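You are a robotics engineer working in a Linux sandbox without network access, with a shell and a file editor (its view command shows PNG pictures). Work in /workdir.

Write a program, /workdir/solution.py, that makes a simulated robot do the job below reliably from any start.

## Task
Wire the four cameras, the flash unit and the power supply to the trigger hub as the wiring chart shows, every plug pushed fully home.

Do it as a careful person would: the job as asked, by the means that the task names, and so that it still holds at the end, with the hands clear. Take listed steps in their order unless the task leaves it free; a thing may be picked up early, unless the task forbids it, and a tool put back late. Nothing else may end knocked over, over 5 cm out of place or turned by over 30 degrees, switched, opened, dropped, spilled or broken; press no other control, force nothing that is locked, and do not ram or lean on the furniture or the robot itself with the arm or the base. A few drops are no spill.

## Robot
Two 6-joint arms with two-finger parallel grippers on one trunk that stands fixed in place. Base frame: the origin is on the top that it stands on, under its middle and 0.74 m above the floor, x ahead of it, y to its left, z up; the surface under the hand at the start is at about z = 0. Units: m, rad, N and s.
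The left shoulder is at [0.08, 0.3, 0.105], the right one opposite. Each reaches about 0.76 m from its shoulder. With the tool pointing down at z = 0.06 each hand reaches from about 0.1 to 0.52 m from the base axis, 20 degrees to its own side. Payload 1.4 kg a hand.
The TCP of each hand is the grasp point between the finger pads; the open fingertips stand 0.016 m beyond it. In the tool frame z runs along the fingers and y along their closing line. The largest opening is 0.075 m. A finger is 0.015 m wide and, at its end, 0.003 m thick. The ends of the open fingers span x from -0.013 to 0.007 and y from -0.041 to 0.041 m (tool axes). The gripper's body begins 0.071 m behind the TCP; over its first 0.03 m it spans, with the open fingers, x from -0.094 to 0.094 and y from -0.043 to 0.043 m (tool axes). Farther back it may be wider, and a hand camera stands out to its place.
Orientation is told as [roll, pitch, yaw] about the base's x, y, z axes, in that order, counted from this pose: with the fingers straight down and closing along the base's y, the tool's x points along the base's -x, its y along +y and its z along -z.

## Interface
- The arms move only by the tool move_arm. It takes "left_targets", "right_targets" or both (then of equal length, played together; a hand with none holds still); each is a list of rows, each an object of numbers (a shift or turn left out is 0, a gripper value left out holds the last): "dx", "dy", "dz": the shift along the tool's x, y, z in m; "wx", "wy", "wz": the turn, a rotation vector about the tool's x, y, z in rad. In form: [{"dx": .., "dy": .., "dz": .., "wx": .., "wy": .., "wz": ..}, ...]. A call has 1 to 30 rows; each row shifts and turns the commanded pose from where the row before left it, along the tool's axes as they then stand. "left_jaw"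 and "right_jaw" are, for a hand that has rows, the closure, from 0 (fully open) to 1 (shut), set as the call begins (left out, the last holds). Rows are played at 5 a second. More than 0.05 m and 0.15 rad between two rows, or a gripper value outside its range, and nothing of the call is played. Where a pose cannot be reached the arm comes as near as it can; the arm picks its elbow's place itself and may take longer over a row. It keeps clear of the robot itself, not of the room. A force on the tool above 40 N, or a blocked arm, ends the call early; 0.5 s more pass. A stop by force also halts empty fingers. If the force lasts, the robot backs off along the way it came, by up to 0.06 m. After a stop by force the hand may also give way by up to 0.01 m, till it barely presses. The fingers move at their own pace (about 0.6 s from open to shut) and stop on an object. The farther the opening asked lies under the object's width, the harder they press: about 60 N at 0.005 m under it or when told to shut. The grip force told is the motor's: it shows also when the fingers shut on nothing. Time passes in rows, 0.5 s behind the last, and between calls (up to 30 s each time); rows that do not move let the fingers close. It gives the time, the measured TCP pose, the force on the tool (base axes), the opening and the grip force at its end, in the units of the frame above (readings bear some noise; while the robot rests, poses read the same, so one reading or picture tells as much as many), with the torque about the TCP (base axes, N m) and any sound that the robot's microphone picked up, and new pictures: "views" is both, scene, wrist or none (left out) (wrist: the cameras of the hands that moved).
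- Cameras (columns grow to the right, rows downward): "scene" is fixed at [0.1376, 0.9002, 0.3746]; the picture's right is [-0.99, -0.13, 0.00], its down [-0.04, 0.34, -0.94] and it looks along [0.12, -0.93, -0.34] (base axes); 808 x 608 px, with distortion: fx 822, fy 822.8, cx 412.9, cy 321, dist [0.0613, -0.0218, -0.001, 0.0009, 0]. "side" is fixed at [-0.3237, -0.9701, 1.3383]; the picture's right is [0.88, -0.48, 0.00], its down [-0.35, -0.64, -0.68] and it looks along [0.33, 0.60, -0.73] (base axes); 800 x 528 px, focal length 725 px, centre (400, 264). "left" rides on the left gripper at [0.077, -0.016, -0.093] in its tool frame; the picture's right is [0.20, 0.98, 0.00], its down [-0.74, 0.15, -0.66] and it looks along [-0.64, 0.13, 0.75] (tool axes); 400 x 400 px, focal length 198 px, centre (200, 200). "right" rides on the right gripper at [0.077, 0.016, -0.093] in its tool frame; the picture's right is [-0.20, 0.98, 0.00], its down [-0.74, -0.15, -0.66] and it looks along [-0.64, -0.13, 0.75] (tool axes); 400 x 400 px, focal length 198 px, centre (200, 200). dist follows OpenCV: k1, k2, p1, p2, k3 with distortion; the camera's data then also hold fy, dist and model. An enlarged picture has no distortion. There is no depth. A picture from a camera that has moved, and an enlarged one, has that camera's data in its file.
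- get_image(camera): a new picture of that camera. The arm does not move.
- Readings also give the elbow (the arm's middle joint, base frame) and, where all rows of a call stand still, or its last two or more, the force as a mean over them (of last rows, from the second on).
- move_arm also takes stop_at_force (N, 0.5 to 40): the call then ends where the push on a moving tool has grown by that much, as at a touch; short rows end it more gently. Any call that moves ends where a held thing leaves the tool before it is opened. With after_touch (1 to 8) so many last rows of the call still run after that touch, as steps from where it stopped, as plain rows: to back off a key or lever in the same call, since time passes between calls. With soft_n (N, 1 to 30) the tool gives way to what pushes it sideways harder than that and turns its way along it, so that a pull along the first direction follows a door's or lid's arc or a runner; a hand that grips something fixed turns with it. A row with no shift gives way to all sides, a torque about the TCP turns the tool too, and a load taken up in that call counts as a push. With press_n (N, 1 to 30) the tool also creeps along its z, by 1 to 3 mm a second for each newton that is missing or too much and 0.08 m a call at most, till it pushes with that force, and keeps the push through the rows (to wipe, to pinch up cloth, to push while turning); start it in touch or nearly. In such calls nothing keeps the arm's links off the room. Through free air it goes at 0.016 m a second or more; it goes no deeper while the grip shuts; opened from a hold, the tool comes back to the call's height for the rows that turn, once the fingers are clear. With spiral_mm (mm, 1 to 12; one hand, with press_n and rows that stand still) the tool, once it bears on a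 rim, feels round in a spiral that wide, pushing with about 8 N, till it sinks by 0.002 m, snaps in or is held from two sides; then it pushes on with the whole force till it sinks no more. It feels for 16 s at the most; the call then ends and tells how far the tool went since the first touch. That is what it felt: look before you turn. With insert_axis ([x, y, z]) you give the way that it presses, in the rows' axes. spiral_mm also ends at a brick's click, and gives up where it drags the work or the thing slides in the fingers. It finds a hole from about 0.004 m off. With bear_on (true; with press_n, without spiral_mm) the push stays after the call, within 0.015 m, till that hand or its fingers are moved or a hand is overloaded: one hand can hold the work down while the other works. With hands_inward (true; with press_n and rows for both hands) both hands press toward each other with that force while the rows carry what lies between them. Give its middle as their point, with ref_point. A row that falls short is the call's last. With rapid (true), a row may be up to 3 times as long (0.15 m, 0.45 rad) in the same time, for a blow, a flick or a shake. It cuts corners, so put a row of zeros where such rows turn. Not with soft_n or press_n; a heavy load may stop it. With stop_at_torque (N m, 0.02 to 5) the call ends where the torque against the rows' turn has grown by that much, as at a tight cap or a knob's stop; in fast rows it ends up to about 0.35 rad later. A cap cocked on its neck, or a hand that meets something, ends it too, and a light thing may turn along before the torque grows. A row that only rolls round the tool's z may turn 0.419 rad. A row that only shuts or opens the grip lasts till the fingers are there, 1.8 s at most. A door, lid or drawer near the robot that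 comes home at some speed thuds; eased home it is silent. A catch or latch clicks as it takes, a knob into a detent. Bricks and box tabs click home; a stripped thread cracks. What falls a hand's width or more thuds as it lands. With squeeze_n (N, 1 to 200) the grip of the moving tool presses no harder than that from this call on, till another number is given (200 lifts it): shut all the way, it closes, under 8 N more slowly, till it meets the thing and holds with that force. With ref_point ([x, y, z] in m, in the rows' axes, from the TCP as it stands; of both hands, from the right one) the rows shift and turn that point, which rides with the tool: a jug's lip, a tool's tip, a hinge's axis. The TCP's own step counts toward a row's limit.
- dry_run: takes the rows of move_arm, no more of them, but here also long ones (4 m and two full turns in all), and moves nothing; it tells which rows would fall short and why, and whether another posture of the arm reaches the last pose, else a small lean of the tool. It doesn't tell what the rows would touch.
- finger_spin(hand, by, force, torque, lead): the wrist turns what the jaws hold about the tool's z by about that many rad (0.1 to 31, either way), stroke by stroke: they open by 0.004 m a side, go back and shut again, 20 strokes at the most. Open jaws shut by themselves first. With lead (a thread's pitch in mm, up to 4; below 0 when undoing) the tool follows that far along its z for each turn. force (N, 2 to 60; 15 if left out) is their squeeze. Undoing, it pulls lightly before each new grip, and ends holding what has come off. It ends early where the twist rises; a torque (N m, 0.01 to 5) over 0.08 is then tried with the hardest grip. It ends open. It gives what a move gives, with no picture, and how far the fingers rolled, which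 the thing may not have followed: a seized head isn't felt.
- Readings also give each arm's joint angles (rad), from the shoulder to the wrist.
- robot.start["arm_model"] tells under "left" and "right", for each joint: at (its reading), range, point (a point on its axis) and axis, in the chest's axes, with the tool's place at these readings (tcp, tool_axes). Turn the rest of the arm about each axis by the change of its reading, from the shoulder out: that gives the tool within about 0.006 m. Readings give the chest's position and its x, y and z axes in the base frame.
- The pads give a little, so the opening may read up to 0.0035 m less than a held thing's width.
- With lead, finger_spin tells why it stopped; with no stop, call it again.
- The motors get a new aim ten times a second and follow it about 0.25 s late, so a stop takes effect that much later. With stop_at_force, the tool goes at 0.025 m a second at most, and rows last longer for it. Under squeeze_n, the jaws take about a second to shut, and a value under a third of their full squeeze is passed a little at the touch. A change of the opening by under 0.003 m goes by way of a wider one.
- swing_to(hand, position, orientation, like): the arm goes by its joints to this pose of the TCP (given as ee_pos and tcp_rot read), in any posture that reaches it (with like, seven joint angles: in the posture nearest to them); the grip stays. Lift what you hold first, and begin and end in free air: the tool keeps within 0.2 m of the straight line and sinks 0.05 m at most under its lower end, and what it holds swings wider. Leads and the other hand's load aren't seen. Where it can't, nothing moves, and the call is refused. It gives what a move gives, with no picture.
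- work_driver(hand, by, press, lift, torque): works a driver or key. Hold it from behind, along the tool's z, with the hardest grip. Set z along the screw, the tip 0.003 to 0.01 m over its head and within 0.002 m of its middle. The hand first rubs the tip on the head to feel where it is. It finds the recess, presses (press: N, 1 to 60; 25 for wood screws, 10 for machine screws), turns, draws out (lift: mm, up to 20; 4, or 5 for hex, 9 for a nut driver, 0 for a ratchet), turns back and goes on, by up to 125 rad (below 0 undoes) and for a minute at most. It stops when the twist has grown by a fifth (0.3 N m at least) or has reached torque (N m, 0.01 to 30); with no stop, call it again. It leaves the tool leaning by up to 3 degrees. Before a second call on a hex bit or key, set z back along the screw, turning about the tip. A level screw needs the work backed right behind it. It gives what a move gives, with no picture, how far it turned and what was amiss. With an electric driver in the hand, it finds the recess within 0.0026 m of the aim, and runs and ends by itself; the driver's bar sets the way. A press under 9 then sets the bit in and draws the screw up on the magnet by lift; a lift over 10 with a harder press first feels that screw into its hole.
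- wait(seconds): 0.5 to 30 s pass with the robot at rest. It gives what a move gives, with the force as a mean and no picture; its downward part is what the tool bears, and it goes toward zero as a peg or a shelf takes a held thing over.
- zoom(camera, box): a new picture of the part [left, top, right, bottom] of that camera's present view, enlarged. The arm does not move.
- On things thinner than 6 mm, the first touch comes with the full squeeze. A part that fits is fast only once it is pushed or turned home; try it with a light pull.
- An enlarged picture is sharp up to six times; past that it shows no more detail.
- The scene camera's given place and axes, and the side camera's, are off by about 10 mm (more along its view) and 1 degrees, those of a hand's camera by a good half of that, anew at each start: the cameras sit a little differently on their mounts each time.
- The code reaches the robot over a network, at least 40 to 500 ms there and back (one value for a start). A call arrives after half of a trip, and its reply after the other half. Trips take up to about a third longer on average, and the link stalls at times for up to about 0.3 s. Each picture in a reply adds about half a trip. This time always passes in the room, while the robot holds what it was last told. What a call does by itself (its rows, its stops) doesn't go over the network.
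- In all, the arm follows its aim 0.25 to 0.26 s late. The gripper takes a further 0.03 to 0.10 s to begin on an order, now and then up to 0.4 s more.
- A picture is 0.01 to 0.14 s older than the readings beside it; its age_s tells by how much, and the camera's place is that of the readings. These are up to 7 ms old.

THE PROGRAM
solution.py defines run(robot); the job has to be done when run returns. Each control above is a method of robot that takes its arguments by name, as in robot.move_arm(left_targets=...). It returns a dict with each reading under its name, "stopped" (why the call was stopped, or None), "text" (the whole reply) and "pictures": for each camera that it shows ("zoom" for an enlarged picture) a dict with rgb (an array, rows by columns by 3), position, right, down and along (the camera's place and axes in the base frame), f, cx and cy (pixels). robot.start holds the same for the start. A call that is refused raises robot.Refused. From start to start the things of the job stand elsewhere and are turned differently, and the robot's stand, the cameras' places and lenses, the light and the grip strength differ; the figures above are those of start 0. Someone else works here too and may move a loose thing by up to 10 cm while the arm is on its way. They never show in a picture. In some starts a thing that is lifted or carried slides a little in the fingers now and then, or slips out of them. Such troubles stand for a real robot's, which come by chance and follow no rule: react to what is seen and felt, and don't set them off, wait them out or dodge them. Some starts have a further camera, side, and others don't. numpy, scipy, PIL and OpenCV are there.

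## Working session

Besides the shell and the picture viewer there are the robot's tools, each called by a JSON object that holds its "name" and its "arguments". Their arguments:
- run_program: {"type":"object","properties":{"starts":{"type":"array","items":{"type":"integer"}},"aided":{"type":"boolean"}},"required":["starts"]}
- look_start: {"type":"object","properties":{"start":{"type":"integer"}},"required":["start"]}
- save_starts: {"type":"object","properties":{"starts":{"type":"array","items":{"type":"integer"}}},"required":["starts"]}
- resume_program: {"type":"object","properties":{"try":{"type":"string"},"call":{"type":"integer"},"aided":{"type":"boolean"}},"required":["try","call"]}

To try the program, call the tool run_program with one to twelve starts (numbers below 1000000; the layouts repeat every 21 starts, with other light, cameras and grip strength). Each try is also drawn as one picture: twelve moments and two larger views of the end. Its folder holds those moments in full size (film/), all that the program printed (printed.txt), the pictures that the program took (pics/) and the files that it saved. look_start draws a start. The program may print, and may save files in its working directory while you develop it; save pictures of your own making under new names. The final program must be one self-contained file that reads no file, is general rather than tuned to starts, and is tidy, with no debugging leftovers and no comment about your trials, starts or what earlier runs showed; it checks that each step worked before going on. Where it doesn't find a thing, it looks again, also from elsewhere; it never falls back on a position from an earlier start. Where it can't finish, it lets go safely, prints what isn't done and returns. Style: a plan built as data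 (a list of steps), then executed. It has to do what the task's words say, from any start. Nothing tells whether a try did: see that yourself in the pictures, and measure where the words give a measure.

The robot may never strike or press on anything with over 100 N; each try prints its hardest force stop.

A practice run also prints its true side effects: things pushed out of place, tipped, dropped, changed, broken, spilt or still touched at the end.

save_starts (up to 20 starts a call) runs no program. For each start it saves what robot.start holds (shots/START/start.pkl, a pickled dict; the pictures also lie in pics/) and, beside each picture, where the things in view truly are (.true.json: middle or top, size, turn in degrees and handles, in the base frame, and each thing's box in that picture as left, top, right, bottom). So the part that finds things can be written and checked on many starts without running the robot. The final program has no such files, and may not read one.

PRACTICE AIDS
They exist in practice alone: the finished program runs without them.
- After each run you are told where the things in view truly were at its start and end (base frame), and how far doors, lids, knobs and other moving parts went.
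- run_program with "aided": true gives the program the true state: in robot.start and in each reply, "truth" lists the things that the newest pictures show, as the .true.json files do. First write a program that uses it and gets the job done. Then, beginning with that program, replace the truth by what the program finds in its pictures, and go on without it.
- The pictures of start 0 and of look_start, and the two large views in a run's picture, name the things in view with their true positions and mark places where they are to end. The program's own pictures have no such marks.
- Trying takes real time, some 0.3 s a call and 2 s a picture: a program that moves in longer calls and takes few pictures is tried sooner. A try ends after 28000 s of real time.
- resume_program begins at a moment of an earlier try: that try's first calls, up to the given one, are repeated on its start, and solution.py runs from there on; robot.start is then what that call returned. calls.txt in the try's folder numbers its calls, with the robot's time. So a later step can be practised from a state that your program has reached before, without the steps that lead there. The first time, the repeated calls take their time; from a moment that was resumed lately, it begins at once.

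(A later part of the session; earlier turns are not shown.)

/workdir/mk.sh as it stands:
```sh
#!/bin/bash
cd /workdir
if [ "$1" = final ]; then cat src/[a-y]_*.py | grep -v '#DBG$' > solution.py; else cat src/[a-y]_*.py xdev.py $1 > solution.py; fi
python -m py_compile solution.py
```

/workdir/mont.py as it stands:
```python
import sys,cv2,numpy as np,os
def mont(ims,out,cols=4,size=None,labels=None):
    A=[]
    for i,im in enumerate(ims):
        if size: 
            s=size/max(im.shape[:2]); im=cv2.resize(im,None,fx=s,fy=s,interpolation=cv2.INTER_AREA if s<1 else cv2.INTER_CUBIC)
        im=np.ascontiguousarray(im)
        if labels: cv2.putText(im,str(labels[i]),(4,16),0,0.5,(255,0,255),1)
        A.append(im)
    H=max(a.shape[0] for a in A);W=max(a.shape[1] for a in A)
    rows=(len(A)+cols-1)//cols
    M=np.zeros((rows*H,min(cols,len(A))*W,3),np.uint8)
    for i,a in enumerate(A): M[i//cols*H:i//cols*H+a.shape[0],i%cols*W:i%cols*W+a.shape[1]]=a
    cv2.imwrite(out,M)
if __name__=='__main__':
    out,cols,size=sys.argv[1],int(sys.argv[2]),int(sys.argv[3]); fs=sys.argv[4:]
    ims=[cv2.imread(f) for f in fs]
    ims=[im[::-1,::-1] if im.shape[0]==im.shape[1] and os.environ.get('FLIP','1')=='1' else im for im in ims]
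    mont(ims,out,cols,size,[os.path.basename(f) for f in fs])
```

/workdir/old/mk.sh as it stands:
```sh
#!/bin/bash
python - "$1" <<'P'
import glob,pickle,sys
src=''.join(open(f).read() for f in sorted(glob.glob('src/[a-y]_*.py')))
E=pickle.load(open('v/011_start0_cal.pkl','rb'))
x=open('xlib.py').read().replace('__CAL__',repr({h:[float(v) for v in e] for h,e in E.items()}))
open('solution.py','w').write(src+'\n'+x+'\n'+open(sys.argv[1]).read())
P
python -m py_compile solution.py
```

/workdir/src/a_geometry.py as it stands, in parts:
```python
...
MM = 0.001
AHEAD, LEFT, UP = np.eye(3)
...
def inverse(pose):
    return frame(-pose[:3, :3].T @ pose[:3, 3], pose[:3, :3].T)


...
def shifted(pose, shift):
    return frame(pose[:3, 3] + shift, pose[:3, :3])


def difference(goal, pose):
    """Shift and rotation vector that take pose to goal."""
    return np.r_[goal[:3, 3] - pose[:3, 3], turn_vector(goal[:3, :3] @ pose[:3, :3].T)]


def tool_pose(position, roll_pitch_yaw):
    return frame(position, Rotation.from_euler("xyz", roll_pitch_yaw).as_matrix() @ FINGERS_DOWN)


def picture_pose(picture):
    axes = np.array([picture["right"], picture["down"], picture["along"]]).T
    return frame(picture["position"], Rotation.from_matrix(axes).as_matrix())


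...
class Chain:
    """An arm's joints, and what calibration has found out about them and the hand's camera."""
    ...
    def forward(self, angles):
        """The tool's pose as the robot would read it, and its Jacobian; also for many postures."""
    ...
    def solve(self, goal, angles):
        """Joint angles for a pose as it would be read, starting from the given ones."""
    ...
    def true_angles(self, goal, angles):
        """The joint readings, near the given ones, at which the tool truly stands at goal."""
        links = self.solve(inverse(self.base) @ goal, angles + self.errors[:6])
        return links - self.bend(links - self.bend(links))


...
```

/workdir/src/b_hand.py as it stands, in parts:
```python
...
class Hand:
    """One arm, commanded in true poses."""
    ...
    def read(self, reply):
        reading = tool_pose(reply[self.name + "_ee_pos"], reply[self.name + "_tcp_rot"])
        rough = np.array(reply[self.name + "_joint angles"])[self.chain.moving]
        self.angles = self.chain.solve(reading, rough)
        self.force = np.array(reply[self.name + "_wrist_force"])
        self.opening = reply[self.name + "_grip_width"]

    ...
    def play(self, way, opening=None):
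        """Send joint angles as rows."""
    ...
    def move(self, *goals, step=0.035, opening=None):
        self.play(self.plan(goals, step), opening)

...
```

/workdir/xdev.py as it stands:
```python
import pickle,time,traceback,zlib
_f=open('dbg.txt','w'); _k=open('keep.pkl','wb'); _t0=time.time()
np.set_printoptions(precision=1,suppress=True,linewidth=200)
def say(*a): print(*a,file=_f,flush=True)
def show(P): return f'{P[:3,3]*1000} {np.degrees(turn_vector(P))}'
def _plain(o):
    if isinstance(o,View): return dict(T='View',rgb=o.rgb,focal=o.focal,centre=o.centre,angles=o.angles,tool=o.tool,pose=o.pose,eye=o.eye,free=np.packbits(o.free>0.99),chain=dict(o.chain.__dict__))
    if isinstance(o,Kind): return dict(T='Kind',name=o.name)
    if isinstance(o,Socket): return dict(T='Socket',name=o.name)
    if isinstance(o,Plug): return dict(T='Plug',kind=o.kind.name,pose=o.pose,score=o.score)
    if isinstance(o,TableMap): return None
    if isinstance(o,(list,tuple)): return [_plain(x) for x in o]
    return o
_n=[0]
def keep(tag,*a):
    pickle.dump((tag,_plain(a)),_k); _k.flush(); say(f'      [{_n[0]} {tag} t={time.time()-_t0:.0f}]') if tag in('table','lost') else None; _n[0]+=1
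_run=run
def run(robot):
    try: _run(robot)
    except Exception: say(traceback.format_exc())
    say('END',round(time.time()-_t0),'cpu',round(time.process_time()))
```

View /workdir/start0/pics/000_side.png

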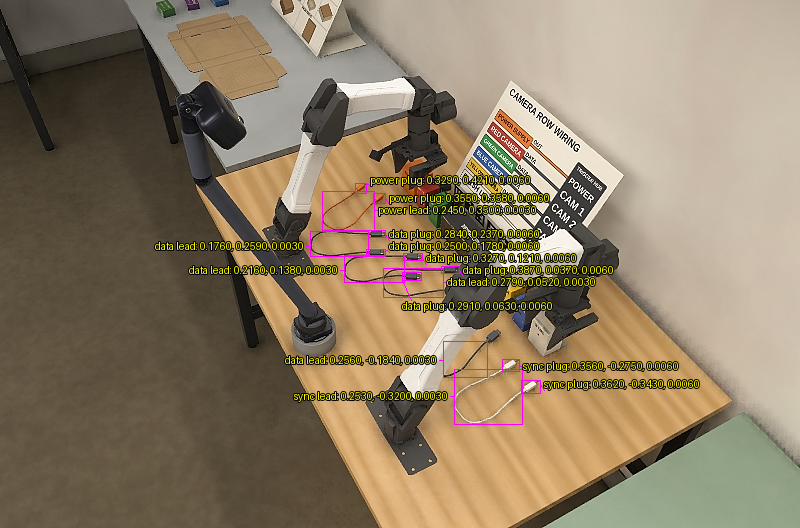

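```bash
cd /workdir && for r in 019 020 021; do echo == $r; cat runs/${r}_start0/dbg.txt 2>/dev/null | cut -c1-150 | head -70; done; cat runs/023_start0/dbg.txt
```

```text
== 019
[-0.54  0.53 -0.93  1.11 -1.1  -1.05]
--- 1 0 0
free plug [-17.82  -0.75  -0.77] [-0.18  0.12 -0.39] F [1.8 0.  0.6] M [-0.03, 0.04, -0.03] w 16.0 16.5
free plug [-14.81   0.74  -0.16] [ 0.23 -0.03  0.27] F [-1.   1.  -0.6] M [-0.02, -0.01, 0.0] w 16.0 19.3
F2.5 plug [-10.17  -0.19  -0.38] [-0.13 -0.28  0.15] F [-2.9  0.9 -1.8] M [-0.02, 0.04, -0.01] w 16.0 22.1
F7 plug [-8.3   0.02  0.12] [-0.21 -0.68  0.1 ] F [-6.  -0.1 -3.6] M [0.01, 0.23, -0.03] w 16.0 23.7
--- 1 2 0
free plug [-18.02   2.63   0.23] [-0.08  0.12  0.12] F [ 0.4 -0.1 -0.1] M [-0.02, 0.06, 0.02] w 16.0 28.8
free plug [-14.61   1.83  -0.08] [0.12 0.02 0.22] F [ 0.1 -0.3  1.2] M [0.02, 0.03, 0.03] w 16.0 31.6
F2.5 plug [-11.08   2.02  -0.22] [-0.12 -0.17  0.1 ] F [-3.3  0.  -0.2] M [0.05, 0.05, -0.02] w 16.0 34.4
F7 plug [-10.03   2.33   0.52] [-0.06 -0.46  0.06] F [-8.2 -0.2 -0.7] M [-0.01, -0.04, 0.04] w 16.0 35.9
--- 1 -2 0
free plug [-17.38  -2.68  -0.1 ] [ 0.02 -0.04 -0.46] F [-3.5  0.9 -2.5] M [0.01, -0.06, -0.03] w 16.0 41.1
free plug [-14.62  -1.95  -0.91] [-0.09  0.07  0.01] F [-0.6  0.4 -1. ] M [-0.04, -0.04, 0.0] w 16.0 43.9
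F2.5 plug [-10.15  -1.27  -0.05] [ 0.23 -0.37  0.16] F [-4.4  0.6 -2.3] M [0.04, 0.0, 0.04] w 16.0 46.6
F7 plug [-8.08 -1.04  0.4 ] [ 0.15 -0.89  0.4 ] F [-7.6 -0.3 -3.4] M [0.06, 0.22, -0.02] w 16.0 48.2
--- 1 0 2
free plug [-17.34   0.68   2.06] [ 0.03 -0.16  0.06] F [ 2.1 -0.2  0.1] M [0.03, 0.05, 0.03] w 16.0 53.3
free plug [-15.38  -0.41   1.7 ] [0.01 0.25 0.06] F [-0.8  0.3 -0.8] M [0.02, 0.01, -0.02] w 16.0 56.1
F2.5 plug [-11.05   0.31   3.81] [-0.02 -0.44  0.15] F [-1.9  0.1 -0.2] M [-0.02, 0.03, -0.06] w 16.0 58.9
F7 plug [-9.8   0.84  4.39] [-0.05 -0.79  0.18] F [-8.  -0.3 -1. ] M [-0.02, -0.07, -0.03] w 16.0 60.5
--- 1 0 -2
free plug [-16.2    0.37  -1.38] [-0.07 -0.28  0.01] F [-1.1  0.5 -0.4] M [-0.02, 0.03, -0.05] w 16.0 65.6
free plug [-15.05  -0.51  -2.1 ] [ 0.02  0.07 -0.  ] F [-2.4  0.5 -1. ] M [-0.04, -0.03, 0.0] w 16.0 68.4
F2.5 plug [-9.02  0.13 -0.48] [-0.06 -0.68  0.12] F [-2.6 -0.8  1.6] M [0.1, 0.1, -0.01] w 16.0 71.1
F7 plug [-7.97 -0.02  0.56] [-0.15 -0.96  0.24] F [-5.2  0.  -1.4] M [-0.03, 0.18, -0.03] w 16.0 72.7
--- 1 3 0
free plug [-16.28   4.07  -0.17] [ 0.04 -0.28  0.06] F [ 0.5  0.1 -1.2] M [0.02, -0.01, 0.02] w 16.0 78.0
free plug [-16.18   2.48  -1.17] [0.11 0.41 0.11] F [-2.3 -0.3 -1.3] M [-0.02, -0.03, -0.04] w 16.0 80.8
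F2.5 plug [-11.15   3.75   1.3 ] [-0.32 -0.18  0.17] F [-0.7 -0.4  2.1] M [0.04, 0.11, 0.03] w 16.0 83.5
F7 plug [-10.01   3.61   1.9 ] [-0.32 -0.41  0.28] F [-8.7  1.5 -0.8] M [0.01, -0.05, 0.01] w 16.0 85.1
--- 1 0 3
free plug [-17.84   0.69   2.97] [-0.08  0.01  0.12] F [-2.6  0.   0.2] M [-0.01, 0.03, -0.01] w 16.0 90.2
free plug [-15.02  -0.28   2.93] [-0.08  0.01 -0.11] F [0.1 0.4 0.1] M [0.0, 0.04, 0.01] w 16.0 93.0
F2.5 plug [-10.95   0.64   4.62] [ 0.03 -0.28 -0.06] F [-2.1 -0.9  0.1] M [0.0, 0.01, 0.05] w 16.0 95.8
F7 plug [-9.8   0.34  5.25] [ 0.04 -0.56  0.17] F [-8.4  0.4 -0.1] M [0.0, -0.03, 0.0] w 16.0 97.4
--- 2 0 0
free plug [-15.26  -0.23   2.95] [-0.06 -0.56  0.01] F [-0.2  0.4  0.8] M [-0.01, 0.03, -0.06] w 16.0 102.5
free plug [-15.54   0.52  -1.02] [0.02 0.13 0.06] F [-2.1 -0.3 -0.2] M [-0.03, 0.01, 0.01] w 16.0 105.3
F2.5 plug [-9.85 -0.78  0.26] [-0.33 -0.17 -0.  ] F [-1.9  0.8 -0.5] M [-0.04, 0.03, 0.03] w 16.0 108.1
F7 plug [-8.   -1.34  0.65] [-0.32 -0.57  0.05] F [-4.9  0.5 -0.4] M [-0.03, 0.28, -0.03] w 16.0 109.7
--- 2 2 0
free plug [-16.68   2.07   0.79] [ 0.02 -0.05  0.17] F [-3.5  0.  -1.4] M [-0.01, 0.0, 0.03] w 16.0 115.0
free plug [-16.     1.64  -2.09] [ 0.01  0.46 -0.17] F [ 1.  -0.2  0. ] M [0.02, 0.03, 0.02] w 16.0 117.8
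F2.5 plug [-11.23   1.08   1.31] [-0.17 -0.23  0.07] F [-2.9  0.2 -0.3] M [-0.01, -0.08, 0.01] w 16.0 120.6
F7 plug [-9.89  1.25  1.88] [-0.21 -0.57  0.22] F [-8.6  1.1 -1.2] M [-0.01, -0.03, 0.01] w 16.0 122.2
--- 2 -2 0
free plug [-15.29  -2.36   2.18] [-0.18 -0.44  0.07] F [-0.3  0.4 -0.1] M [-0.02, -0.02, 0.01] w 16.0 127.3
free plug [-15.48  -2.45   0.14] [ 0.27 -0.03 -0.05] F [-2.  -0.5  0.1] M [0.01, -0.02, 0.0] w 16.0 130.2
F2.5 plug [-10.98  -2.7   -0.32] [-0.24  0.01 -0.18] F [-5.2  0.6 -0.4] M [-0.06, 0.0, -0.03] w 16.0 133.0
F7 plug [-7.88 -1.1   0.8 ] [-0.06 -0.67  0.06] F [-6.1  2.  -2.1] M [-0.04, 0.22, -0.02] w 16.0 134.6
--- 2 0 2
free plug [-17.58   0.18   1.72] [-0.24  0.12  0.16] F [-2.2  0.  -0.5] M [0.01, 0.02, -0.02] w 16.0 139.8
free plug [-14.05   0.5    1.54] [ 0.13 -0.04 -0.07] F [-0.8 -0.6 -0.9] M [-0.01, -0.02, 0.0] w 16.0 142.5
F2.5 plug [-10.94  -0.77   3.99] [-0.07 -0.39 -0.22] F [-3.1  0.1  0.4] M [-0.01, 0.04, 0.01] w 16.0 145.3
F7 plug [-9.72 -0.57  4.36] [-0.11 -0.56 -0.02] F [-5.8  1.   1.1] M [0.03, 0.12, 0.08] w 16.0 146.9
--- 2 0 -2
free plug [-17.3   -0.32  -0.94] [ 0.03 -0.16 -0.17] F [ 1.   1.1 -0.2] M [0.01, 0.03, -0.03] w 16.0 152.0
free plug [-14.85  -0.76  -2.36] [-0.19  0.01 -0.04] F [-0.5  0.   1. ] M [0.0, 0.0, 0.03] w 16.0 154.8
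F2.5 plug [-9.32 -0.55  0.02] [ 0.04 -0.5  -0.06] F [-3.1  0.1 -0.3] M [-0.05, -0.12, -0.02] w 16.0 157.6
F7 plug [-7.26 -0.01  0.64] [ 0.05 -0.96  0.17] F [-6.  -0.2 -0.1] M [0.01, 0.24, 0.0] w 16.0 159.2
--- 2 3 0
free plug [-18.17   3.71  -0.94] [0.12 0.24 0.22] F [ 0.  -0.1 -0.1] M [0.02, 0.02, -0.04] w 16.0 164.3
free plug [-14.76   2.08   0.74] [-0.07 -0.17 -0.11] F [ 3.6 -0.5  0.7] M [0.0, 0.0, 0.02] w 16.0 167.1
F2.5 plug [-11.06   2.4    1.22] [-0.18 -0.06  0.07] F [-3.8  0.   0.2] M [-0.02, 0.06, 0.01] w 16.0 169.9
F7 plug [-9.82  2.89  2.02] [-0.12 -0.28  0.21] F [-8.7  0.5 -0.3] M [0.02, -0.03, 0.0] w 16.0 171.4
--- 2 0 3
free plug [-17.35   0.78   2.7 ] [0.02 0.13 0.06] F [-1.6  0.1  0. ] M [-0.01, -0.04, 0.03] w 16.0 176.6
free plug [-14.93   0.14   3.11] [0.12 0.02 0.11] F [ 0.3 -0.1 -0.3] M [-0.04, -0.05, 0.06] w 16.0 179.4
F2.5 plug [-10.94  -0.65   4.53] [-0.17 -0.28 -0.16] F [-3.   0.3  1. ] M [-0.03, 0.03, 0.01] w 16.0 182.1
== 020
down pos [352.85 345.72  12.33] err [ 0.2  -1.09  1.3 ] [ 0.14 -0.06  0.  ] lag [-5.28  3.44  1.93 -4.24 -3.87 -4.29] F [1.  0.3 0.5] w 35.1 None 8.1
closed pos [352.94 345.51  12.33] err [ 0.29 -1.29  1.3 ] [ 0.14 -0.06  0.  ] lag [-6.04  3.17  2.21 -4.33 -4.12 -5.02] F [0.1 0.2 0.4] w 10.6 None 9.
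free [-5.22 -0.41  2.45]
pw (0, 0) [-1.34 -0.07  2.41] [ 2.   -0.88  3.19] [-9.2 -0.9  1.5]
   F 11 [ 2.93 -1.44  3.56] [-15.6  -1.1  -3.2]
   F 13 [ 4.22 -1.35  3.56] [-16.4  -0.9  -1.6]
   F 15 [ 8.39 -1.46  3.94] [-19.   -1.   -2.2]
     TEXT ['heard: snap']
unloaded [ 5.26 -1.04  2.63] [-4.  -0.4 -0.5]
pull [ 3.7  -0.23  1.96] [ 3.3 -0.3  0.9]
open [ 4.63 -0.25  2.36] [ 0.1  0.1 -0.2]
down pos [ 332.83 -284.01   13.69] err [0.41 0.37 1.16] [-0.02 -0.27  0.24] lag [-1.48  4.58 -0.03  0.08  0.4   2.75] F [ 1.2 -1.1  1. ] w 35.0 None 4
closed pos [ 332.82 -284.07   13.69] err [0.41 0.31 1.16] [ 0.19 -0.25  0.09] lag [1.02 4.54 0.02 0.   3.79 1.38] F [-0.3  0.   1.5] w 10.7 None 43.5
free [-6.75 -0.22 -0.24]
sy (0, 0) [-0.64 -0.09  3.24] [ 1.31 -1.21  3.76] [-8.1  1.4  2. ]
sy (0, 0) [ 0.04 -0.16  2.63] [ 1.75 -0.63  3.66] [-13.   -0.5   1.4]
sy (0, 1.7) [-0.18 -0.31  3.06] [ 1.54 -0.97  4.  ] [-11.9  -1.1   1.3]
sy (0, -1.7) [ 0.62 -0.62  2.68] [ 2.3  -1.03  3.47] [-14.4   1.1   3.3]
sy (1.7, 0) [0.16 1.22 2.68] [ 2.07 -0.21  3.41] [-15.3  -1.3   4.4]
sy (-1.7, 0) [ 1.06 -0.45  2.39] [ 2.77 -1.08  3.23] [-17.7   0.1   5.3]
sy (1.7, 1.7) [0.62 0.77 2.43] [ 2.64 -0.67  3.09] [-14.7  -1.4   8. ]
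sy (-1.7, 1.7) [ 1.31 -0.42  2.58] [ 3.01 -1.13  3.32] [-14.8   0.8   6.7]
sy (1.7, -1.7) [ 1.62 -0.06  2.32] [ 3.22 -0.89  3.07] [-16.5  -1.4   7.1]
sy (-1.7, -1.7) [ 1.76 -0.61  1.94] [ 3.67 -1.08  2.88] [-19.    0.    9.5]
sy (0, 3.2) [ 1.61 -0.35  2.13] [ 3.51 -1.11  3.04] [-19.1  -0.9   7.8]
sy (0, -3.2) [ 2.08 -0.02  1.61] [ 3.7 -1.2  2.4] [-17.1   0.8  11.2]
== 021
[-6.37 -0.04 -0.64]
(0, -2) [-6.14 -0.23 -1.43] [-7.86 -1.04 -1.09] [-5.06 -1.54  0.72] [-0.89 -1.86  2.73] [-13.   -0.9  -1.7]
(0, 0) [-4.43 -0.94 -0.71] [-4.7  -0.94  0.46] [-1.05 -0.86  3.01] [ 0.56 -1.32  3.76] [-10.8  -1.   -2. ]
(0, 1) [-4.6  -0.31  0.84] [-2.27 -0.93  2.35] [-0.18 -1.07  4.82] [ 1.84 -2.42  5.45] [-5.8  0.7  0.6]
(0, 2) [-2.97 -0.2   3.32] [-1.72 -0.75  2.89] [-0.63 -1.59  3.6 ] [ 0.97 -2.34  4.14] [-11.4  -0.6  -1.6]
(0, 3) [-5.75 -0.28  3.11] [-1.09 -0.37  3.42] [ 1.22 -1.46  5.35] [ 2.83 -2.28  6.1 ] [-10.2  -0.6   0. ]
(0, 4) [-3.98  0.42  5.55] [-0.72 -0.74  4.54] [ 0.69 -1.27  6.23] [ 2.18 -1.49  6.65] [-11.4  -1.6  -0.7]
(-1.5, 2.5) [-5.   -2.08  1.68] [-1.85 -2.21  3.02] [ 0.44 -3.18  4.9 ] [ 1.74 -3.78  5.62] [-8.9 -0.5 -0.4]
(1.5, 2.5) [-3.92  1.25  2.87] [-1.33  0.5   3.07] [ 0.21 -0.58  4.51] [ 1.92 -1.12  5.44] [-9.6  0.1 -2.1]
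(-3, 2.5) [-4.56 -2.05  4.18] [-2.49 -2.79  2.65] [-1.09 -2.43  3.85] [ 0.62 -3.64  4.39] [-11.    0.2  -0.7]
(0, 2.5) [-3.99  0.15  2.82] [-2.28 -0.53  2.33] [-1.15 -1.51  3.59] [ 0.77 -2.85  4.42] [-9.7 -0.5 -1.8]
   F 10 [ 1.95 -3.14  4.92] [-11.5   0.3  -0.4]
   F 12 [ 2.49 -3.61  5.35] [-14.   2.  -1.]
   F 14 [ 3.54 -3.51  5.9 ] [-20.6   0.4  -2.9]
   F 16 [ 5.99 -3.17  8.31] [-23.2   0.4  -3.4]
   F 18 [ 6.53 -3.49  8.54] [-27.    0.9  -3.3]
   F 20 [ 7.26 -3.47  8.98] [-27.6   1.4  -3.2]
   F 22 [-12.1   -3.54   3.21] [-0.8  0.3  0.7]
     TEXT ['stops so far: 1', 'stopped in row 3 (right hand): the arm was blocked (hand on something outside); the commanded pose is now the measured 
   F 24 [-15.83  -3.46   3.82] [-1.4  0.7 -0.5]
     TEXT ['stops so far: 2', 'stopped in row 15 (right hand): the arm was blocked; the commanded pose is now the measured one']
   F 26 [-13.21  -2.86   5.31] [-3.2  0.7 -0.8]
     TEXT ['stops so far: 3', 'stopped in row 14 (right hand): the arm was blocked; the commanded pose is now the measured one']
unloaded [ 2.1  -1.1  11.25] [-2.6  1.3  0.7]
     TEXT ['stops so far: 3']
open [12.71  0.21 15.41] [-2.6  0.5 -0.1]
     TEXT ['stops so far: 3']
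right deadband [ 5.2 13.4 14.5 16.5 11.6  6.7] mid [ 0.6  3.1  1.7  0.1 -0.9  1.3]
14 10 1 mean [2.9 0.7 3.3 2.4 1.5 2.7] sd [1.9 1.1 1.8 1.3 1.5 1.8] tip sd [0.66, 0.35, 0.65]
20 10 1 mean [ 4.4 -3.5  7.2 -0.7  2.1  4.4] sd [2.1 1.4 1.7 2.1 3.  2.8] tip sd [0.77, 0.5, 0.61]
28 10 1 mean [ 2.2 -3.9  9.2 -1.5  0.1  3.2] sd [2.  1.7 1.7 2.6 1.9 2.3] tip sd [0.62, 0.66, 0.49]
28 20 1 mean [ 1.4 -3.3 11.6 -5.2  0.9  2.1] sd [1.9 1.5 2.2 0.9 1.8 2.1] tip sd [0.48, 0.64, 0.52]
20 20 1 mean [ 3.1 -3.7 12.6 -5.7  3.4  3.6] sd [0.6 1.2 0.7 1.7 2.1 2.1] tip sd [0.31, 0.59, 0.48]
16 10 2 mean [ 4.4 -4.2 12.4 -4.3  6.8  4.1] sd [1.2 1.4 1.2 1.9 1.4 1.8] tip sd [0.27, 0.28, 0.24]
22 10 2 mean [ 5.8 -1.9 11.2 -4.4  4.9  5. ] sd [1.8 1.9 1.6 3.8 1.5 2.3] tip sd [0.57, 0.58, 0.36]
left deadband [ 5.9 17.4 11.2 10.5 10.8  4.9] mid [-0.2 -0.2  6.9 -4.2 -1.5 -1.2]
14 10 1 mean [-1.5 -2.2  7.1 -3.6 -0.  -0.5] sd [0.7 4.5 1.8 1.4 2.4 0.9] tip sd [0.3, 0.5, 1.75]
20 10 1 mean [-1.9 -2.1  7.9 -3.6  0.4 -1.3] sd [0.9 2.  1.2 1.8 1.2 1.2] tip sd [0.18, 0.67, 0.63]
28 10 1 mean [-2.4 -0.7  4.5 -3.2 -0.7 -1.3] sd [1.8 2.1 3.  3.7 2.  0.9] tip sd [0.77, 0.42, 0.86]
28 20 1 mean [-2.9  2.2 -1.4 -0.8 -0.3  0.9] sd [1.2 1.1 2.2 2.3 1.2 1.7] tip sd [0.41, 0.51, 0.37]
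20 20 1 mean [-1.   2.5  2.9 -3.   1.4  2.7] sd [1.4 1.1 1.7 3.5 2.  1.1] tip sd [0.59, 0.33, 0.46]
16 10 2 mean [-1.   2.3  1.5 -3.8  1.7  0.9] sd [1.2 1.3 3.6 2.1 2.9 1.6] tip sd [0.49, 0.83, 0.64]
22 10 2 mean [-2.7  6.3 -0.8 -7.3  0.3  0.1] sd [1.6 2.5 2.7 1.4 0.8 1.2] tip sd [0.51, 0.45, 1.23]
```

```bash
cd /workdir && cat > x6.py <<'EOF'
def run(robot):
    np.set_printoptions(precision=1); rng=np.random.default_rng(0)
    for name,y in(('right',-0.2),):
        A=Hand(robot,name); G=tool_pose([0.33,y,0.085],[0,-0.5,0]); A.move(G); q=A.aim.copy(); J=A.chain.forward(q)[1][:3]
        dq=A.chain.true_angles(shifted(G,0.01*AHEAD),q)-q; s=np.sign(dq); say('dq/10mm',dq*1000)
        A.play([q-s*0.03]*2+[q-s*0.03*k for k in(.75,.5,.25,0)])
        say('lag',(A.aim-A.angles)*s*1000)
        for i in range(8):
            A.play([A.aim+s*0.002]); say('+2',(A.aim-A.angles)*s*1000)
        for i in range(3):
            A.play([A.aim]); say('wait',(A.aim-A.angles)*s*1000)
        for i in range(12):
            A.play([A.aim-s*0.004]); say('-4',(A.aim-A.angles)*s*1000)
        for i in range(8):
            A.play([q-s*0.03]*2+[q-s*0.03*k for k in(.75,.5,.25,0)]); say('cycle',(A.aim-A.angles)*s*1000, J@(A.angles-q)*1000)
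        for t in range(8):
            P=shifted(G,[0,rng.uniform(-.01,.01),rng.uniform(-.005,.005)])
            line=lambda x: A.chain.true_angles(shifted(P,x*MM*AHEAD),q)
            s=np.sign(line(10)-line(0)); d=np.array([3,10,10,9,6,4])*MM
            A.play([line(-8)-s*0.025]*2+[line(-8)+s*(d-(0.025+d)*k) for k in(.75,.5,.25,0)])
            lag=A.aim-A.angles; out=[difference(A.pose,shifted(P,-8*MM*AHEAD))[:3]*1000]
            for xs in((-6,-4),(-2,0),(2,4,6)):
                A.play([line(x)+lag for x in xs]); out.append(difference(A.pose,shifted(P,xs[-1]*MM*AHEAD))[:3]*1000)
            say('line',lag*s*1000,*out,(A.aim-A.angles-lag)*s*1000)
EOF
./mk.sh x6.py
```

```text
(no output)
```

{"name": "run_program", "arguments": {"starts": [0,5]}}

```text
start 0: the program ran to its end; ended at 76 s after 65 calls; force stops 0; side effects: none; picture: runs/024_start0/film.png
truly, at the start (base frame, m): power lead middle [0.245, 0.35, 0.003]; power plug middle [0.329, 0.421, 0.006], turned -68.0 degrees; power plug middle [0.355, 0.358, 0.006], turned -68.0 degrees; sync lead middle [0.253, -0.32, 0.003]; sync plug middle [0.356, -0.275, 0.006], turned -84.0 degrees; sync plug middle [0.362, -0.343, 0.006], turned -84.0 degrees; data lead middle [0.176, 0.259, 0.003]; data plug middle [0.284, 0.237, 0.006], turned -120.0 degrees; data plug middle [0.25, 0.178, 0.006], turned -120.0 degrees; data lead middle [0.216, 0.138, 0.003]; data plug middle [0.327, 0.121, 0.006], turned -122.0 degrees; data plug middle [0.291, 0.063, 0.006], turned -122.0 degrees; data lead middle [0.279, 0.052, 0.003]; data plug middle [0.387, 0.037, 0.006], turned -116.0 degrees; data plug middle [0.358, -0.024, 0.006], turned -116.0 degrees; data lead middle [0.256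, -0.184, 0.003]
truly, at the end (base frame, m): power lead middle [0.245, 0.35, 0.003]; power plug middle [0.329, 0.421, 0.006], turned -68.0 degrees; power plug middle [0.355, 0.358, 0.006], turned -68.0 degrees; sync lead middle [0.253, -0.32, 0.003]; sync plug middle [0.356, -0.275, 0.006], turned -84.0 degrees; sync plug middle [0.362, -0.343, 0.006], turned -84.0 degrees; data lead middle [0.176, 0.259, 0.003]; data plug middle [0.284, 0.237, 0.006], turned -120.0 degrees; data plug middle [0.25, 0.178, 0.006], turned -120.0 degrees; data lead middle [0.216, 0.138, 0.003]; data plug middle [0.327, 0.121, 0.006], turned -122.0 degrees; data plug middle [0.291, 0.063, 0.006], turned -122.0 degrees; data lead middle [0.279, 0.052, 0.003]; data plug middle [0.387, 0.037, 0.006], turned -116.0 degrees; data plug middle [0.358, -0.024, 0.006], turned -116.0 degrees; data lead middle [0.256, -0.184, 0.003]

start 5: the program ran to its end; ended at 76 s after 65 calls; force stops 0; side effects: none; picture: runs/024_start5/film.png
truly, at the start (base frame, m): power lead middle [0.205, 0.285, 0.004]; power plug middle [0.309, 0.32, 0.006], turned -91.0 degrees; power plug middle [0.31, 0.251, 0.006], turned -90.0 degrees; sync lead middle [0.249, -0.243, 0.003]; sync plug middle [0.361, -0.246, 0.006], turned -109.0 degrees; sync plug middle [0.338, -0.31, 0.006], turned -109.0 degrees; data lead middle [0.294, 0.229, 0.003]; data plug middle [0.403, 0.24, 0.006], turned -102.0 degrees; data plug middle [0.389, 0.174, 0.006], turned -102.0 degrees; data lead middle [0.238, 0.144, 0.03]; data plug middle [0.352, 0.147, 0.009], turned -20.0 degrees; data plug middle [0.291, 0.058, 0.012], turned -52.0 degrees; data lead middle [0.248, 0.029, 0.003]; data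 plug middle [0.353, -0.004, 0.006], turned -124.0 degrees; data plug middle [0.313, -0.058, 0.006], turned -126.0 degrees; data lead middle [0.303, -0.155, 0.003]
truly, at the end (base frame, m): power lead middle [0.205, 0.285, 0.004]; power plug middle [0.309, 0.32, 0.006], turned -91.0 degrees; power plug middle [0.31, 0.251, 0.006], turned -90.0 degrees; sync lead middle [0.249, -0.243, 0.003]; sync plug middle [0.361, -0.246, 0.006], turned -109.0 degrees; sync plug middle [0.338, -0.31, 0.006], turned -109.0 degrees; data lead middle [0.294, 0.229, 0.003]; data plug middle [0.403, 0.24, 0.006], turned -102.0 degrees; data plug middle [0.389, 0.174, 0.006], turned -102.0 degrees; data lead middle [0.238, 0.144, 0.03]; data plug middle [0.352, 0.147, 0.009], turned -20.0 degrees; data plug middle [0.291, 0.058, 0.012], turned -52.0 degrees; data lead middle [0.248, 0.029, 0.003]; data plug middle [0.353, -0.004, 0.006], turned -124.0 degrees; data plug middle [0.313, -0.058, 0.006], turned -126.0 degrees; data lead middle [0.303, -0.155, 0.003]
```

```bash
cd /workdir && cat runs/024_start0/dbg.txt runs/024_start5/dbg.txt
```

```text
dq/10mm [-15.4  35.7 -28.9  -9.8  -6.9 -14.1]
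lag [ 6.7  7.7 14.9  7.8 11.1  5.1]
+2 [ 8.4  9.  16.  10.  13.   6.8]
+2 [ 9.1  8.1 14.3 11.  16.   9.1]
+2 [ 9.6  3.9  6.4 12.8 16.5  9. ]
+2 [ 0.7  6.3  8.8 13.   5.5  3.8]
+2 [ 1.7  4.3  8.3 15.8  7.8  4.5]
+2 [1.4 3.  5.6 9.1 9.1 0.8]
+2 [ 3.5  5.   7.3 11.5 11.1  4.6]
+2 [ 4.9  6.7  9.5 12.9 12.9  6.1]
wait [ 4.8  6.4  9.2 12.8 12.8  6. ]
wait [ 5.2  6.3  8.7 13.3 13.   6.3]
wait [ 5.   5.9  8.4 13.2 12.9  6.1]
-4 [ 1.5  2.2  3.8 10.1  9.2  2.6]
-4 [-1.8  0.4  1.3  5.   6.2 -1.1]
-4 [-3.1 -4.6 -3.2  2.2  0.8 -2.5]
-4 [-3.7 -9.8 -7.8 -1.8 -1.6 -5.1]
-4 [-7.6 -9.8 -8.6 -5.3 -6.5 -9.1]
-4 [ -8.8  -5.8  -6.6  -8.8  -8.5 -10.9]
-4 [ -4.4 -10.3 -10.6  -6.6  -6.4  -4.5]
-4 [-3.9 -8.3 -9.  -8.7 -9.7 -4.4]
-4 [ -4.4  -6.   -5.6  -7.  -13.   -3. ]
-4 [ -5.3  -5.6  -8.1  -9.8 -15.7  -4.6]
-4 [ -2.9  -9.8 -11.4  -7.9  -8.8  -2.5]
-4 [ -4.5  -8.1  -9.6 -11.6 -11.8  -4.3]
cycle [ 4.5  5.1  5.6 11.9  9.9  4.4] [-3.7 -1.8 -1.1]
cycle [ 3.5  0.2  2.1 14.4  8.9  4.3] [-3.4 -1.8 -1.6]
cycle [ 8.2  2.8  7.2 12.7 16.4  6.8] [-4.3 -2.  -2.3]
cycle [ 7.1 -0.8  1.7 14.5 10.6  5.8] [-3.6 -1.  -1.7]
cycle [ 4.5  6.9  6.5 12.9 10.3  5.3] [-4.1 -2.  -1. ]
cycle [ 3.4  8.5 10.9 11.5  8.   9.8] [-4.9 -2.1 -1.9]
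cycle [ 7.6  3.4  2.1 14.6 12.1  9. ] [-3.6 -1.  -0.6]
cycle [ 5.8  0.4 -1.1 21.9 10.6  8.8] [-4.3 -1.6 -1. ]
line [ 1.6  2.8  1.9 18.4  9.4  6.9] [ 0.3 -0.8  0.1] [-0.2  0.6 -0.5] [-0.4  0.5 -0.4] [-0.8  0.8 -0.7] [ 8.3  1.4  4.4 -2.5 10.   7.1]
line [ 9.5  6.5  7.2 15.6 18.5  9.3] [-0.6 -0.3 -0.3] [0.9 1.2 0.2] [0.5 0.9 0.9] [ 0.9  0.3 -0. ] [-2.8 -3.4 -2.8 -1.  -4.1  1.8]
line [ 3.3 -1.   2.1  8.8  6.7  4.6] [ 1.8  0.9 -0.4] [-1.1 -0.4 -0.4] [-1.8 -1.1 -0.6] [-2.1 -0.6 -0.3] [3.8 3.7 3.3 6.  5.8 4.1]
line [14.3 -3.8 -0.8 16.2 15.9 13.9] [ 0.4  2.3 -0.5] [ 0.2 -0.6  0.1] [-0.1 -0.8  0.2] [-0.7 -1.8 -0.7] [-4.   7.1  9.6 -5.4  1.   0.1]
line [ 8.7  0.4  3.2 13.2 16.4  8.4] [ 0.7  0.4 -0.5] [ 0.3  0.6 -0.3] [ 0.  -0.2 -0.7] [ 0.5  0.1 -0.5] [-3.1 -1.6  0.5 -3.1 -5.2 -1.3]
line [ 9.1  4.4 10.7  9.2 14.9  8.7] [-0.4  0.3 -1.5] [ 1.7 -0.3  1. ] [ 1.6  0.4 -0.3] [1.1 0.4 1.5] [ 0.7  0.1 -4.9  1.1  1.4 -0.5]
line [ 8.9 -0.9  2.8 13.  17.5 10.5] [ 0.9  0.5 -0.7] [-0.1  0.9  0.2] [ 0.5  0.4 -0.3] [0.3 0.8 0.1] [-0.1 -0.   0.  -2.3 -2.4  5.2]
line [11.2 -3.3  2.3 10.2 15.8 10.6] [ 1.2  1.6 -1. ] [ 0.2 -0.8 -0.5] [-0.  -0.7  0. ] [ 0.7 -0.3  0.1] [-1.4 -0.2 -0.  -2.2  0.6 -1.9]
dq/10mm [-15.5  35.7 -28.8  -9.8  -6.9 -14.1]
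lag [ 5.7  4.5 12.4  7.3 11.6  6.1]
+2 [ 3.8  6.6 14.  10.8 10.6  7.4]
+2 [ 5.9  6.4 13.7 10.4 11.9  9.9]
+2 [ 0.8  5.2  9.2 12.6  6.1  5. ]
+2 [ 3.1  4.3  8.2 12.2  9.8  7.7]
+2 [ 4.8  0.7  2.6 15.4  9.8  9.3]
+2 [1.6 4.5 7.  7.9 5.9 6.8]
+2 [3.5 6.1 8.8 9.8 7.8 8.7]
+2 [ 3.6  5.3  9.2 11.8  7.4  7.6]
wait [ 3.6  5.5  8.1 13.   7.4  7.6]
wait [ 3.5  5.1  7.8 12.9  7.3  7.4]
wait [ 3.5  5.2  7.5 13.4  7.3  7.4]
-4 [-0.2  1.   3.4  9.4  3.5  3.8]
-4 [-3.6 -2.8 -0.5  5.5 -0.3  0.2]
-4 [-2.7 -6.2 -4.1  1.8  1.5 -1.2]
-4 [-6.5 -9.5 -6.7 -3.1 -2.9 -6. ]
-4 [-7.3 -8.6 -7.1 -7.5 -5.6 -9.2]
-4 [ -8.7  -5.8  -3.6 -11.5 -10.7 -10.8]
-4 [ -3.2  -8.6  -7.6 -13.5  -6.8  -4.6]
-4 [ -7.8 -10.8  -9.6 -10.2 -11.3  -6.8]
-4 [-11.1  -9.8  -7.3 -15.4 -15.  -10.2]
-4 [ -3.9 -12.2  -9.7  -4.3  -9.   -2.2]
-4 [ -8.3 -14.7 -12.8  -8.9 -15.9  -8.6]
-4 [ -7.2 -12.7 -12.3  -9.4  -7.2  -9.4]
cycle [ 2.8  8.2  9.6 14.8  8.6  5.4] [-5.2 -2.7 -1.8]
cycle [ 0.4  5.5  9.6 13.2  3.1  4.4] [-5.  -2.4 -2.5]
cycle [ 6.6  0.4  5.6 16.  12.8  9.7] [-4.7 -1.9 -2.7]
cycle [ 5.4  3.9  8.6  8.  10.7  6.1] [-3.7 -1.6 -2.1]
cycle [ 7.1  2.4  2.7 19.8 12.5 10. ] [-4.8 -1.7 -1.5]
cycle [ 3.3  0.5  3.1 17.8  8.2  8.4] [-4.4 -2.  -2.1]
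cycle [ 8.3  2.7  3.7 18.9 12.2  9.2] [-5.  -1.4 -1.7]
cycle [ 7.9  3.1  7.  15.9 14.5 15. ] [-5.  -1.7 -2.4]
line [ 2.3  5.6  9.1 13.4 10.6  3. ] [-0.4 -1.3 -1.1] [-0.2  0.2 -0.5] [-0.   0.8  0.2] [-0.1  0.2  0.3] [-2.6 -1.2 -3.1  4.  -5.5  2.3]
line [ 5.2  2.8  8.1  9.6 11.9 11.3] [ 0.3  0.1 -1.2] [ 0.7 -0.   0.6] [ 0.4 -0.4  0.4] [0.1 1.  0.8] [  3.2  -6.8 -10.6  10.4   0.5   0.5]
line [ 6.8 -1.8  2.1 15.4 10.9 11. ] [ 0.4  0.8 -1. ] [ 0.5 -0.4  0.4] [ 0.7 -0.6  0. ] [ 0.8 -0.2  0.2] [-0.6 -2.3 -2.6 -0.1  2.1 -0. ]
line [ 6.9 -3.7 -0.3 16.  11.3 15.4] [ 0.8  1.1 -0.7] [ 0.1  1.  -0.1] [-1.1 -0.9  0.4] [-0.2 -0.8 -0.1] [-2.7  1.3  1.3  0.2 -2.1 -4.3]
line [ 8.   1.1  2.  13.  11.5  7.4] [0.8 1.1 0. ] [-0.2 -0.  -1.2] [ 0.7 -0.8 -0.4] [ 0.9 -0.9 -1.5] [-4.9 -5.5  0.6 -3.1 -0.7  3.9]
line [ 7.4 -6.6  1.7 10.6 12.5  9.6] [ 1.4  1.1 -1.8] [-0.2 -0.  -1. ] [-0.8 -0.1  1.6] [-0.1  0.1  0.7] [-1.4  5.7  3.2 -3.2 -2.8  1.7]
line [ 9.2 -6.   0.7 10.3 10.5 11.7] [ 1.4  2.1 -1.3] [ 0.7 -0.5 -0.6] [ 0.4 -2.2  0.2] [ 0.1 -0.9 -0.4] [-1.9  1.8  3.6 -3.5  1.4 -2.4]
line [ 5.4 -7.6  2.5  6.1  8.8  8.2] [ 2.1  1.4 -2. ] [ 0.6 -0.5 -0.5] [-0.7 -0.4  0.9] [-0.3 -0.4  1.4] [0.8 5.8 0.1 2.7 3.7 2.5]
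```

```bash
cd /workdir && cat > u11.py <<'EOF'
exec(open('dev.py').read())
log=pickle.load(open('runs/011_start0/log.pkl','rb')); st=log[0][1]
ch={h:Chain(st,h) for h in('left','right')}
np.set_printoptions(precision=1)
for e in log[1:14]:
    h=e[0].lstrip('f') if e[0][0]=='f' else e[0]; o=e[3]; c=ch[h]
    r=np.array(o[h+'_joint angles'])[c.moving]
    q=c.solve(tool_pose(o[h+'_ee_pos'],o[h+'_tcp_rot']),r)
    P=picture_pose(o['pictures'][h])@inverse(c.lens); q2=c.solve(P,r)
    print(h,(q-r)*1000,(q2-r)*1000, o[h+'_ee_pos'],o[h+'_tcp_rot'])
print(o['text'])
print({k:v for k,v in o['pictures'][h].items() if k!='rgb'})
EOF
python u11.py
```

```text
left [-0.9 -0.2 -1.1 -0.4 -0.9 -0.3] [-0.9 -1.7  0.8 -0.7  1.1 -0.9] [0.33, 0.3406, 0.1286] [0.002, -0.235, -0.347]
left [ 0.7 -0.6  1.3  0.1 -0.3 -0.3] [ 1.8 -0.1 -0.5  3.3  0.5  0.5] [0.3095, 0.2593, 0.0894] [0.0, -0.436, 0.248]
left [ 0.9 -0.2  1.  -0.9  0.  -0.3] [ 1.3 -1.3  1.1  1.5  2.3  0.3] [0.3003, 0.2026, 0.1982] [0.005, -0.409, -0.44]
left [ 1.2 -0.3  0.9  0.1  1.   2.5] [ 1.6 -0.3  0.7  2.4  0.   2.2] [0.3278, 0.1401, 0.0922] [0.19, -0.449, 0.002]
left [-1.   0.2 -0.9 -0.  -0.1 -0.9] [-0.4  0.  -1.3  2.2 -0.3  0.5] [0.3035, 0.0621, 0.1225] [-0.18, -0.305, 0.492]
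left [ 1.   0.6 -0.5  0.2  1.2  0.3] [ 1.3 -2.1  2.4  0.8  2.1 -0.2] [0.3206, 0.0052, 0.0909] [0.009, -0.447, -0.487]
left [ 0.3  0.7 -0.1 -0.3  0.8  1.4] [ 0.2 -2.7  3.9 -1.3  1.6  0.1] [0.2727, 0.0322, 0.1367] [0.009, -0.005, -1.386]
left [ 0.4 -0.  -0.7  1.4  0.  -0.5] [ 0.3 -2.8  1.6  1.   1.  -0.7] [0.2809, 0.1488, 0.1471] [-0.002, 0.014, -1.396]
left [ 0.7  0.4 -0.2  0.1  0.8  0.8] [-1.  -2.6  1.9 -0.6  1.6 -2.1] [0.2839, 0.2788, 0.1489] [0.007, 0.009, -1.396]
left [ 0.9 -1.1  0.8 -0.2 -0.3 -0. ] [-0.9 -1.9  0.1 -0.7  0.1 -2. ] [0.277, 0.4098, 0.1494] [-0.002, 0.009, -1.301]
left [ 0.6 -0.5  0.1  0.5  0.  -1.3] [ 2.4  0.2 -0.3  0.8  1.6 -0. ] [0.2484, 0.4968, 0.0814] [0.005, 0.004, 0.693]
left [ 0.2 -1.7  0.6 -0.8 -0.3  0.3] [ 1.6 -0.2 -1.1  0.9  1.3  1.3] [0.2488, 0.4973, 0.0812] [0.005, 0.0, 0.693]
left [ 0.4  0.1  0.4 -0.4 -0.1  0.5] [ 1.1  0.9 -0.7  0.7  0.8  1.2] [0.2486, 0.4971, 0.0811] [0.005, 0.003, 0.693]
clock: 31.9
left_ee_pos: [0.2486, 0.4971, 0.0811]
left_tcp_rot: [0.005, 0.003, 0.693]
left_wrist_force: [-1.3, -3.4, -1.2]
left_mean force: [-1.91, -3.38, -0.87]
left_moment: [0.02, 0.04, -0.03]
left_grip_width: 0.015
left_grip_force: 0.1
left_joint angles: [-0.789, 0.185, 0.0, 1.798, 1.161, 1.576, -0.096]
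left_elbow: [0.11, 0.3488, 0.3654]
right_ee_pos: [0.3992, -0.2946, 0.12]
right_tcp_rot: [0.012, 0.017, -0.002]
right_wrist_force: [0.5, -0.4, -0.2]
right_mean force: [-0.12, 0.1, -0.07]
right_moment: [-0.02, -0.02, 0.03]
right_grip_width: 0.0749
right_grip_force: 0.1
right_joint angles: [0.009, 0.454, 0.0, 1.29, 1.415, 1.559, 0.01]
right_elbow: [0.1969, -0.2982, 0.338]
left joints allow a turn about the tool's z of: [2.094, -2.269]
chest position: [0.0, 0.0001, 0.105]
chest axes: [[1.0, 0.0, 0.0], [0.0, 1.0, 0.0], [0.0, 0.0, 1.0]]
{'position': array([0.2, 0.4, 0.2]), 'right': array([-0.8,  0.6,  0. ]), 'down': array([0.5, 0.6, 0.7]), 'along': array([ 0.4,  0.5, -0.8]), 'f': 197.9, 'cx': 200.0, 'cy': 200.0, 'age_s': 0.088}
```

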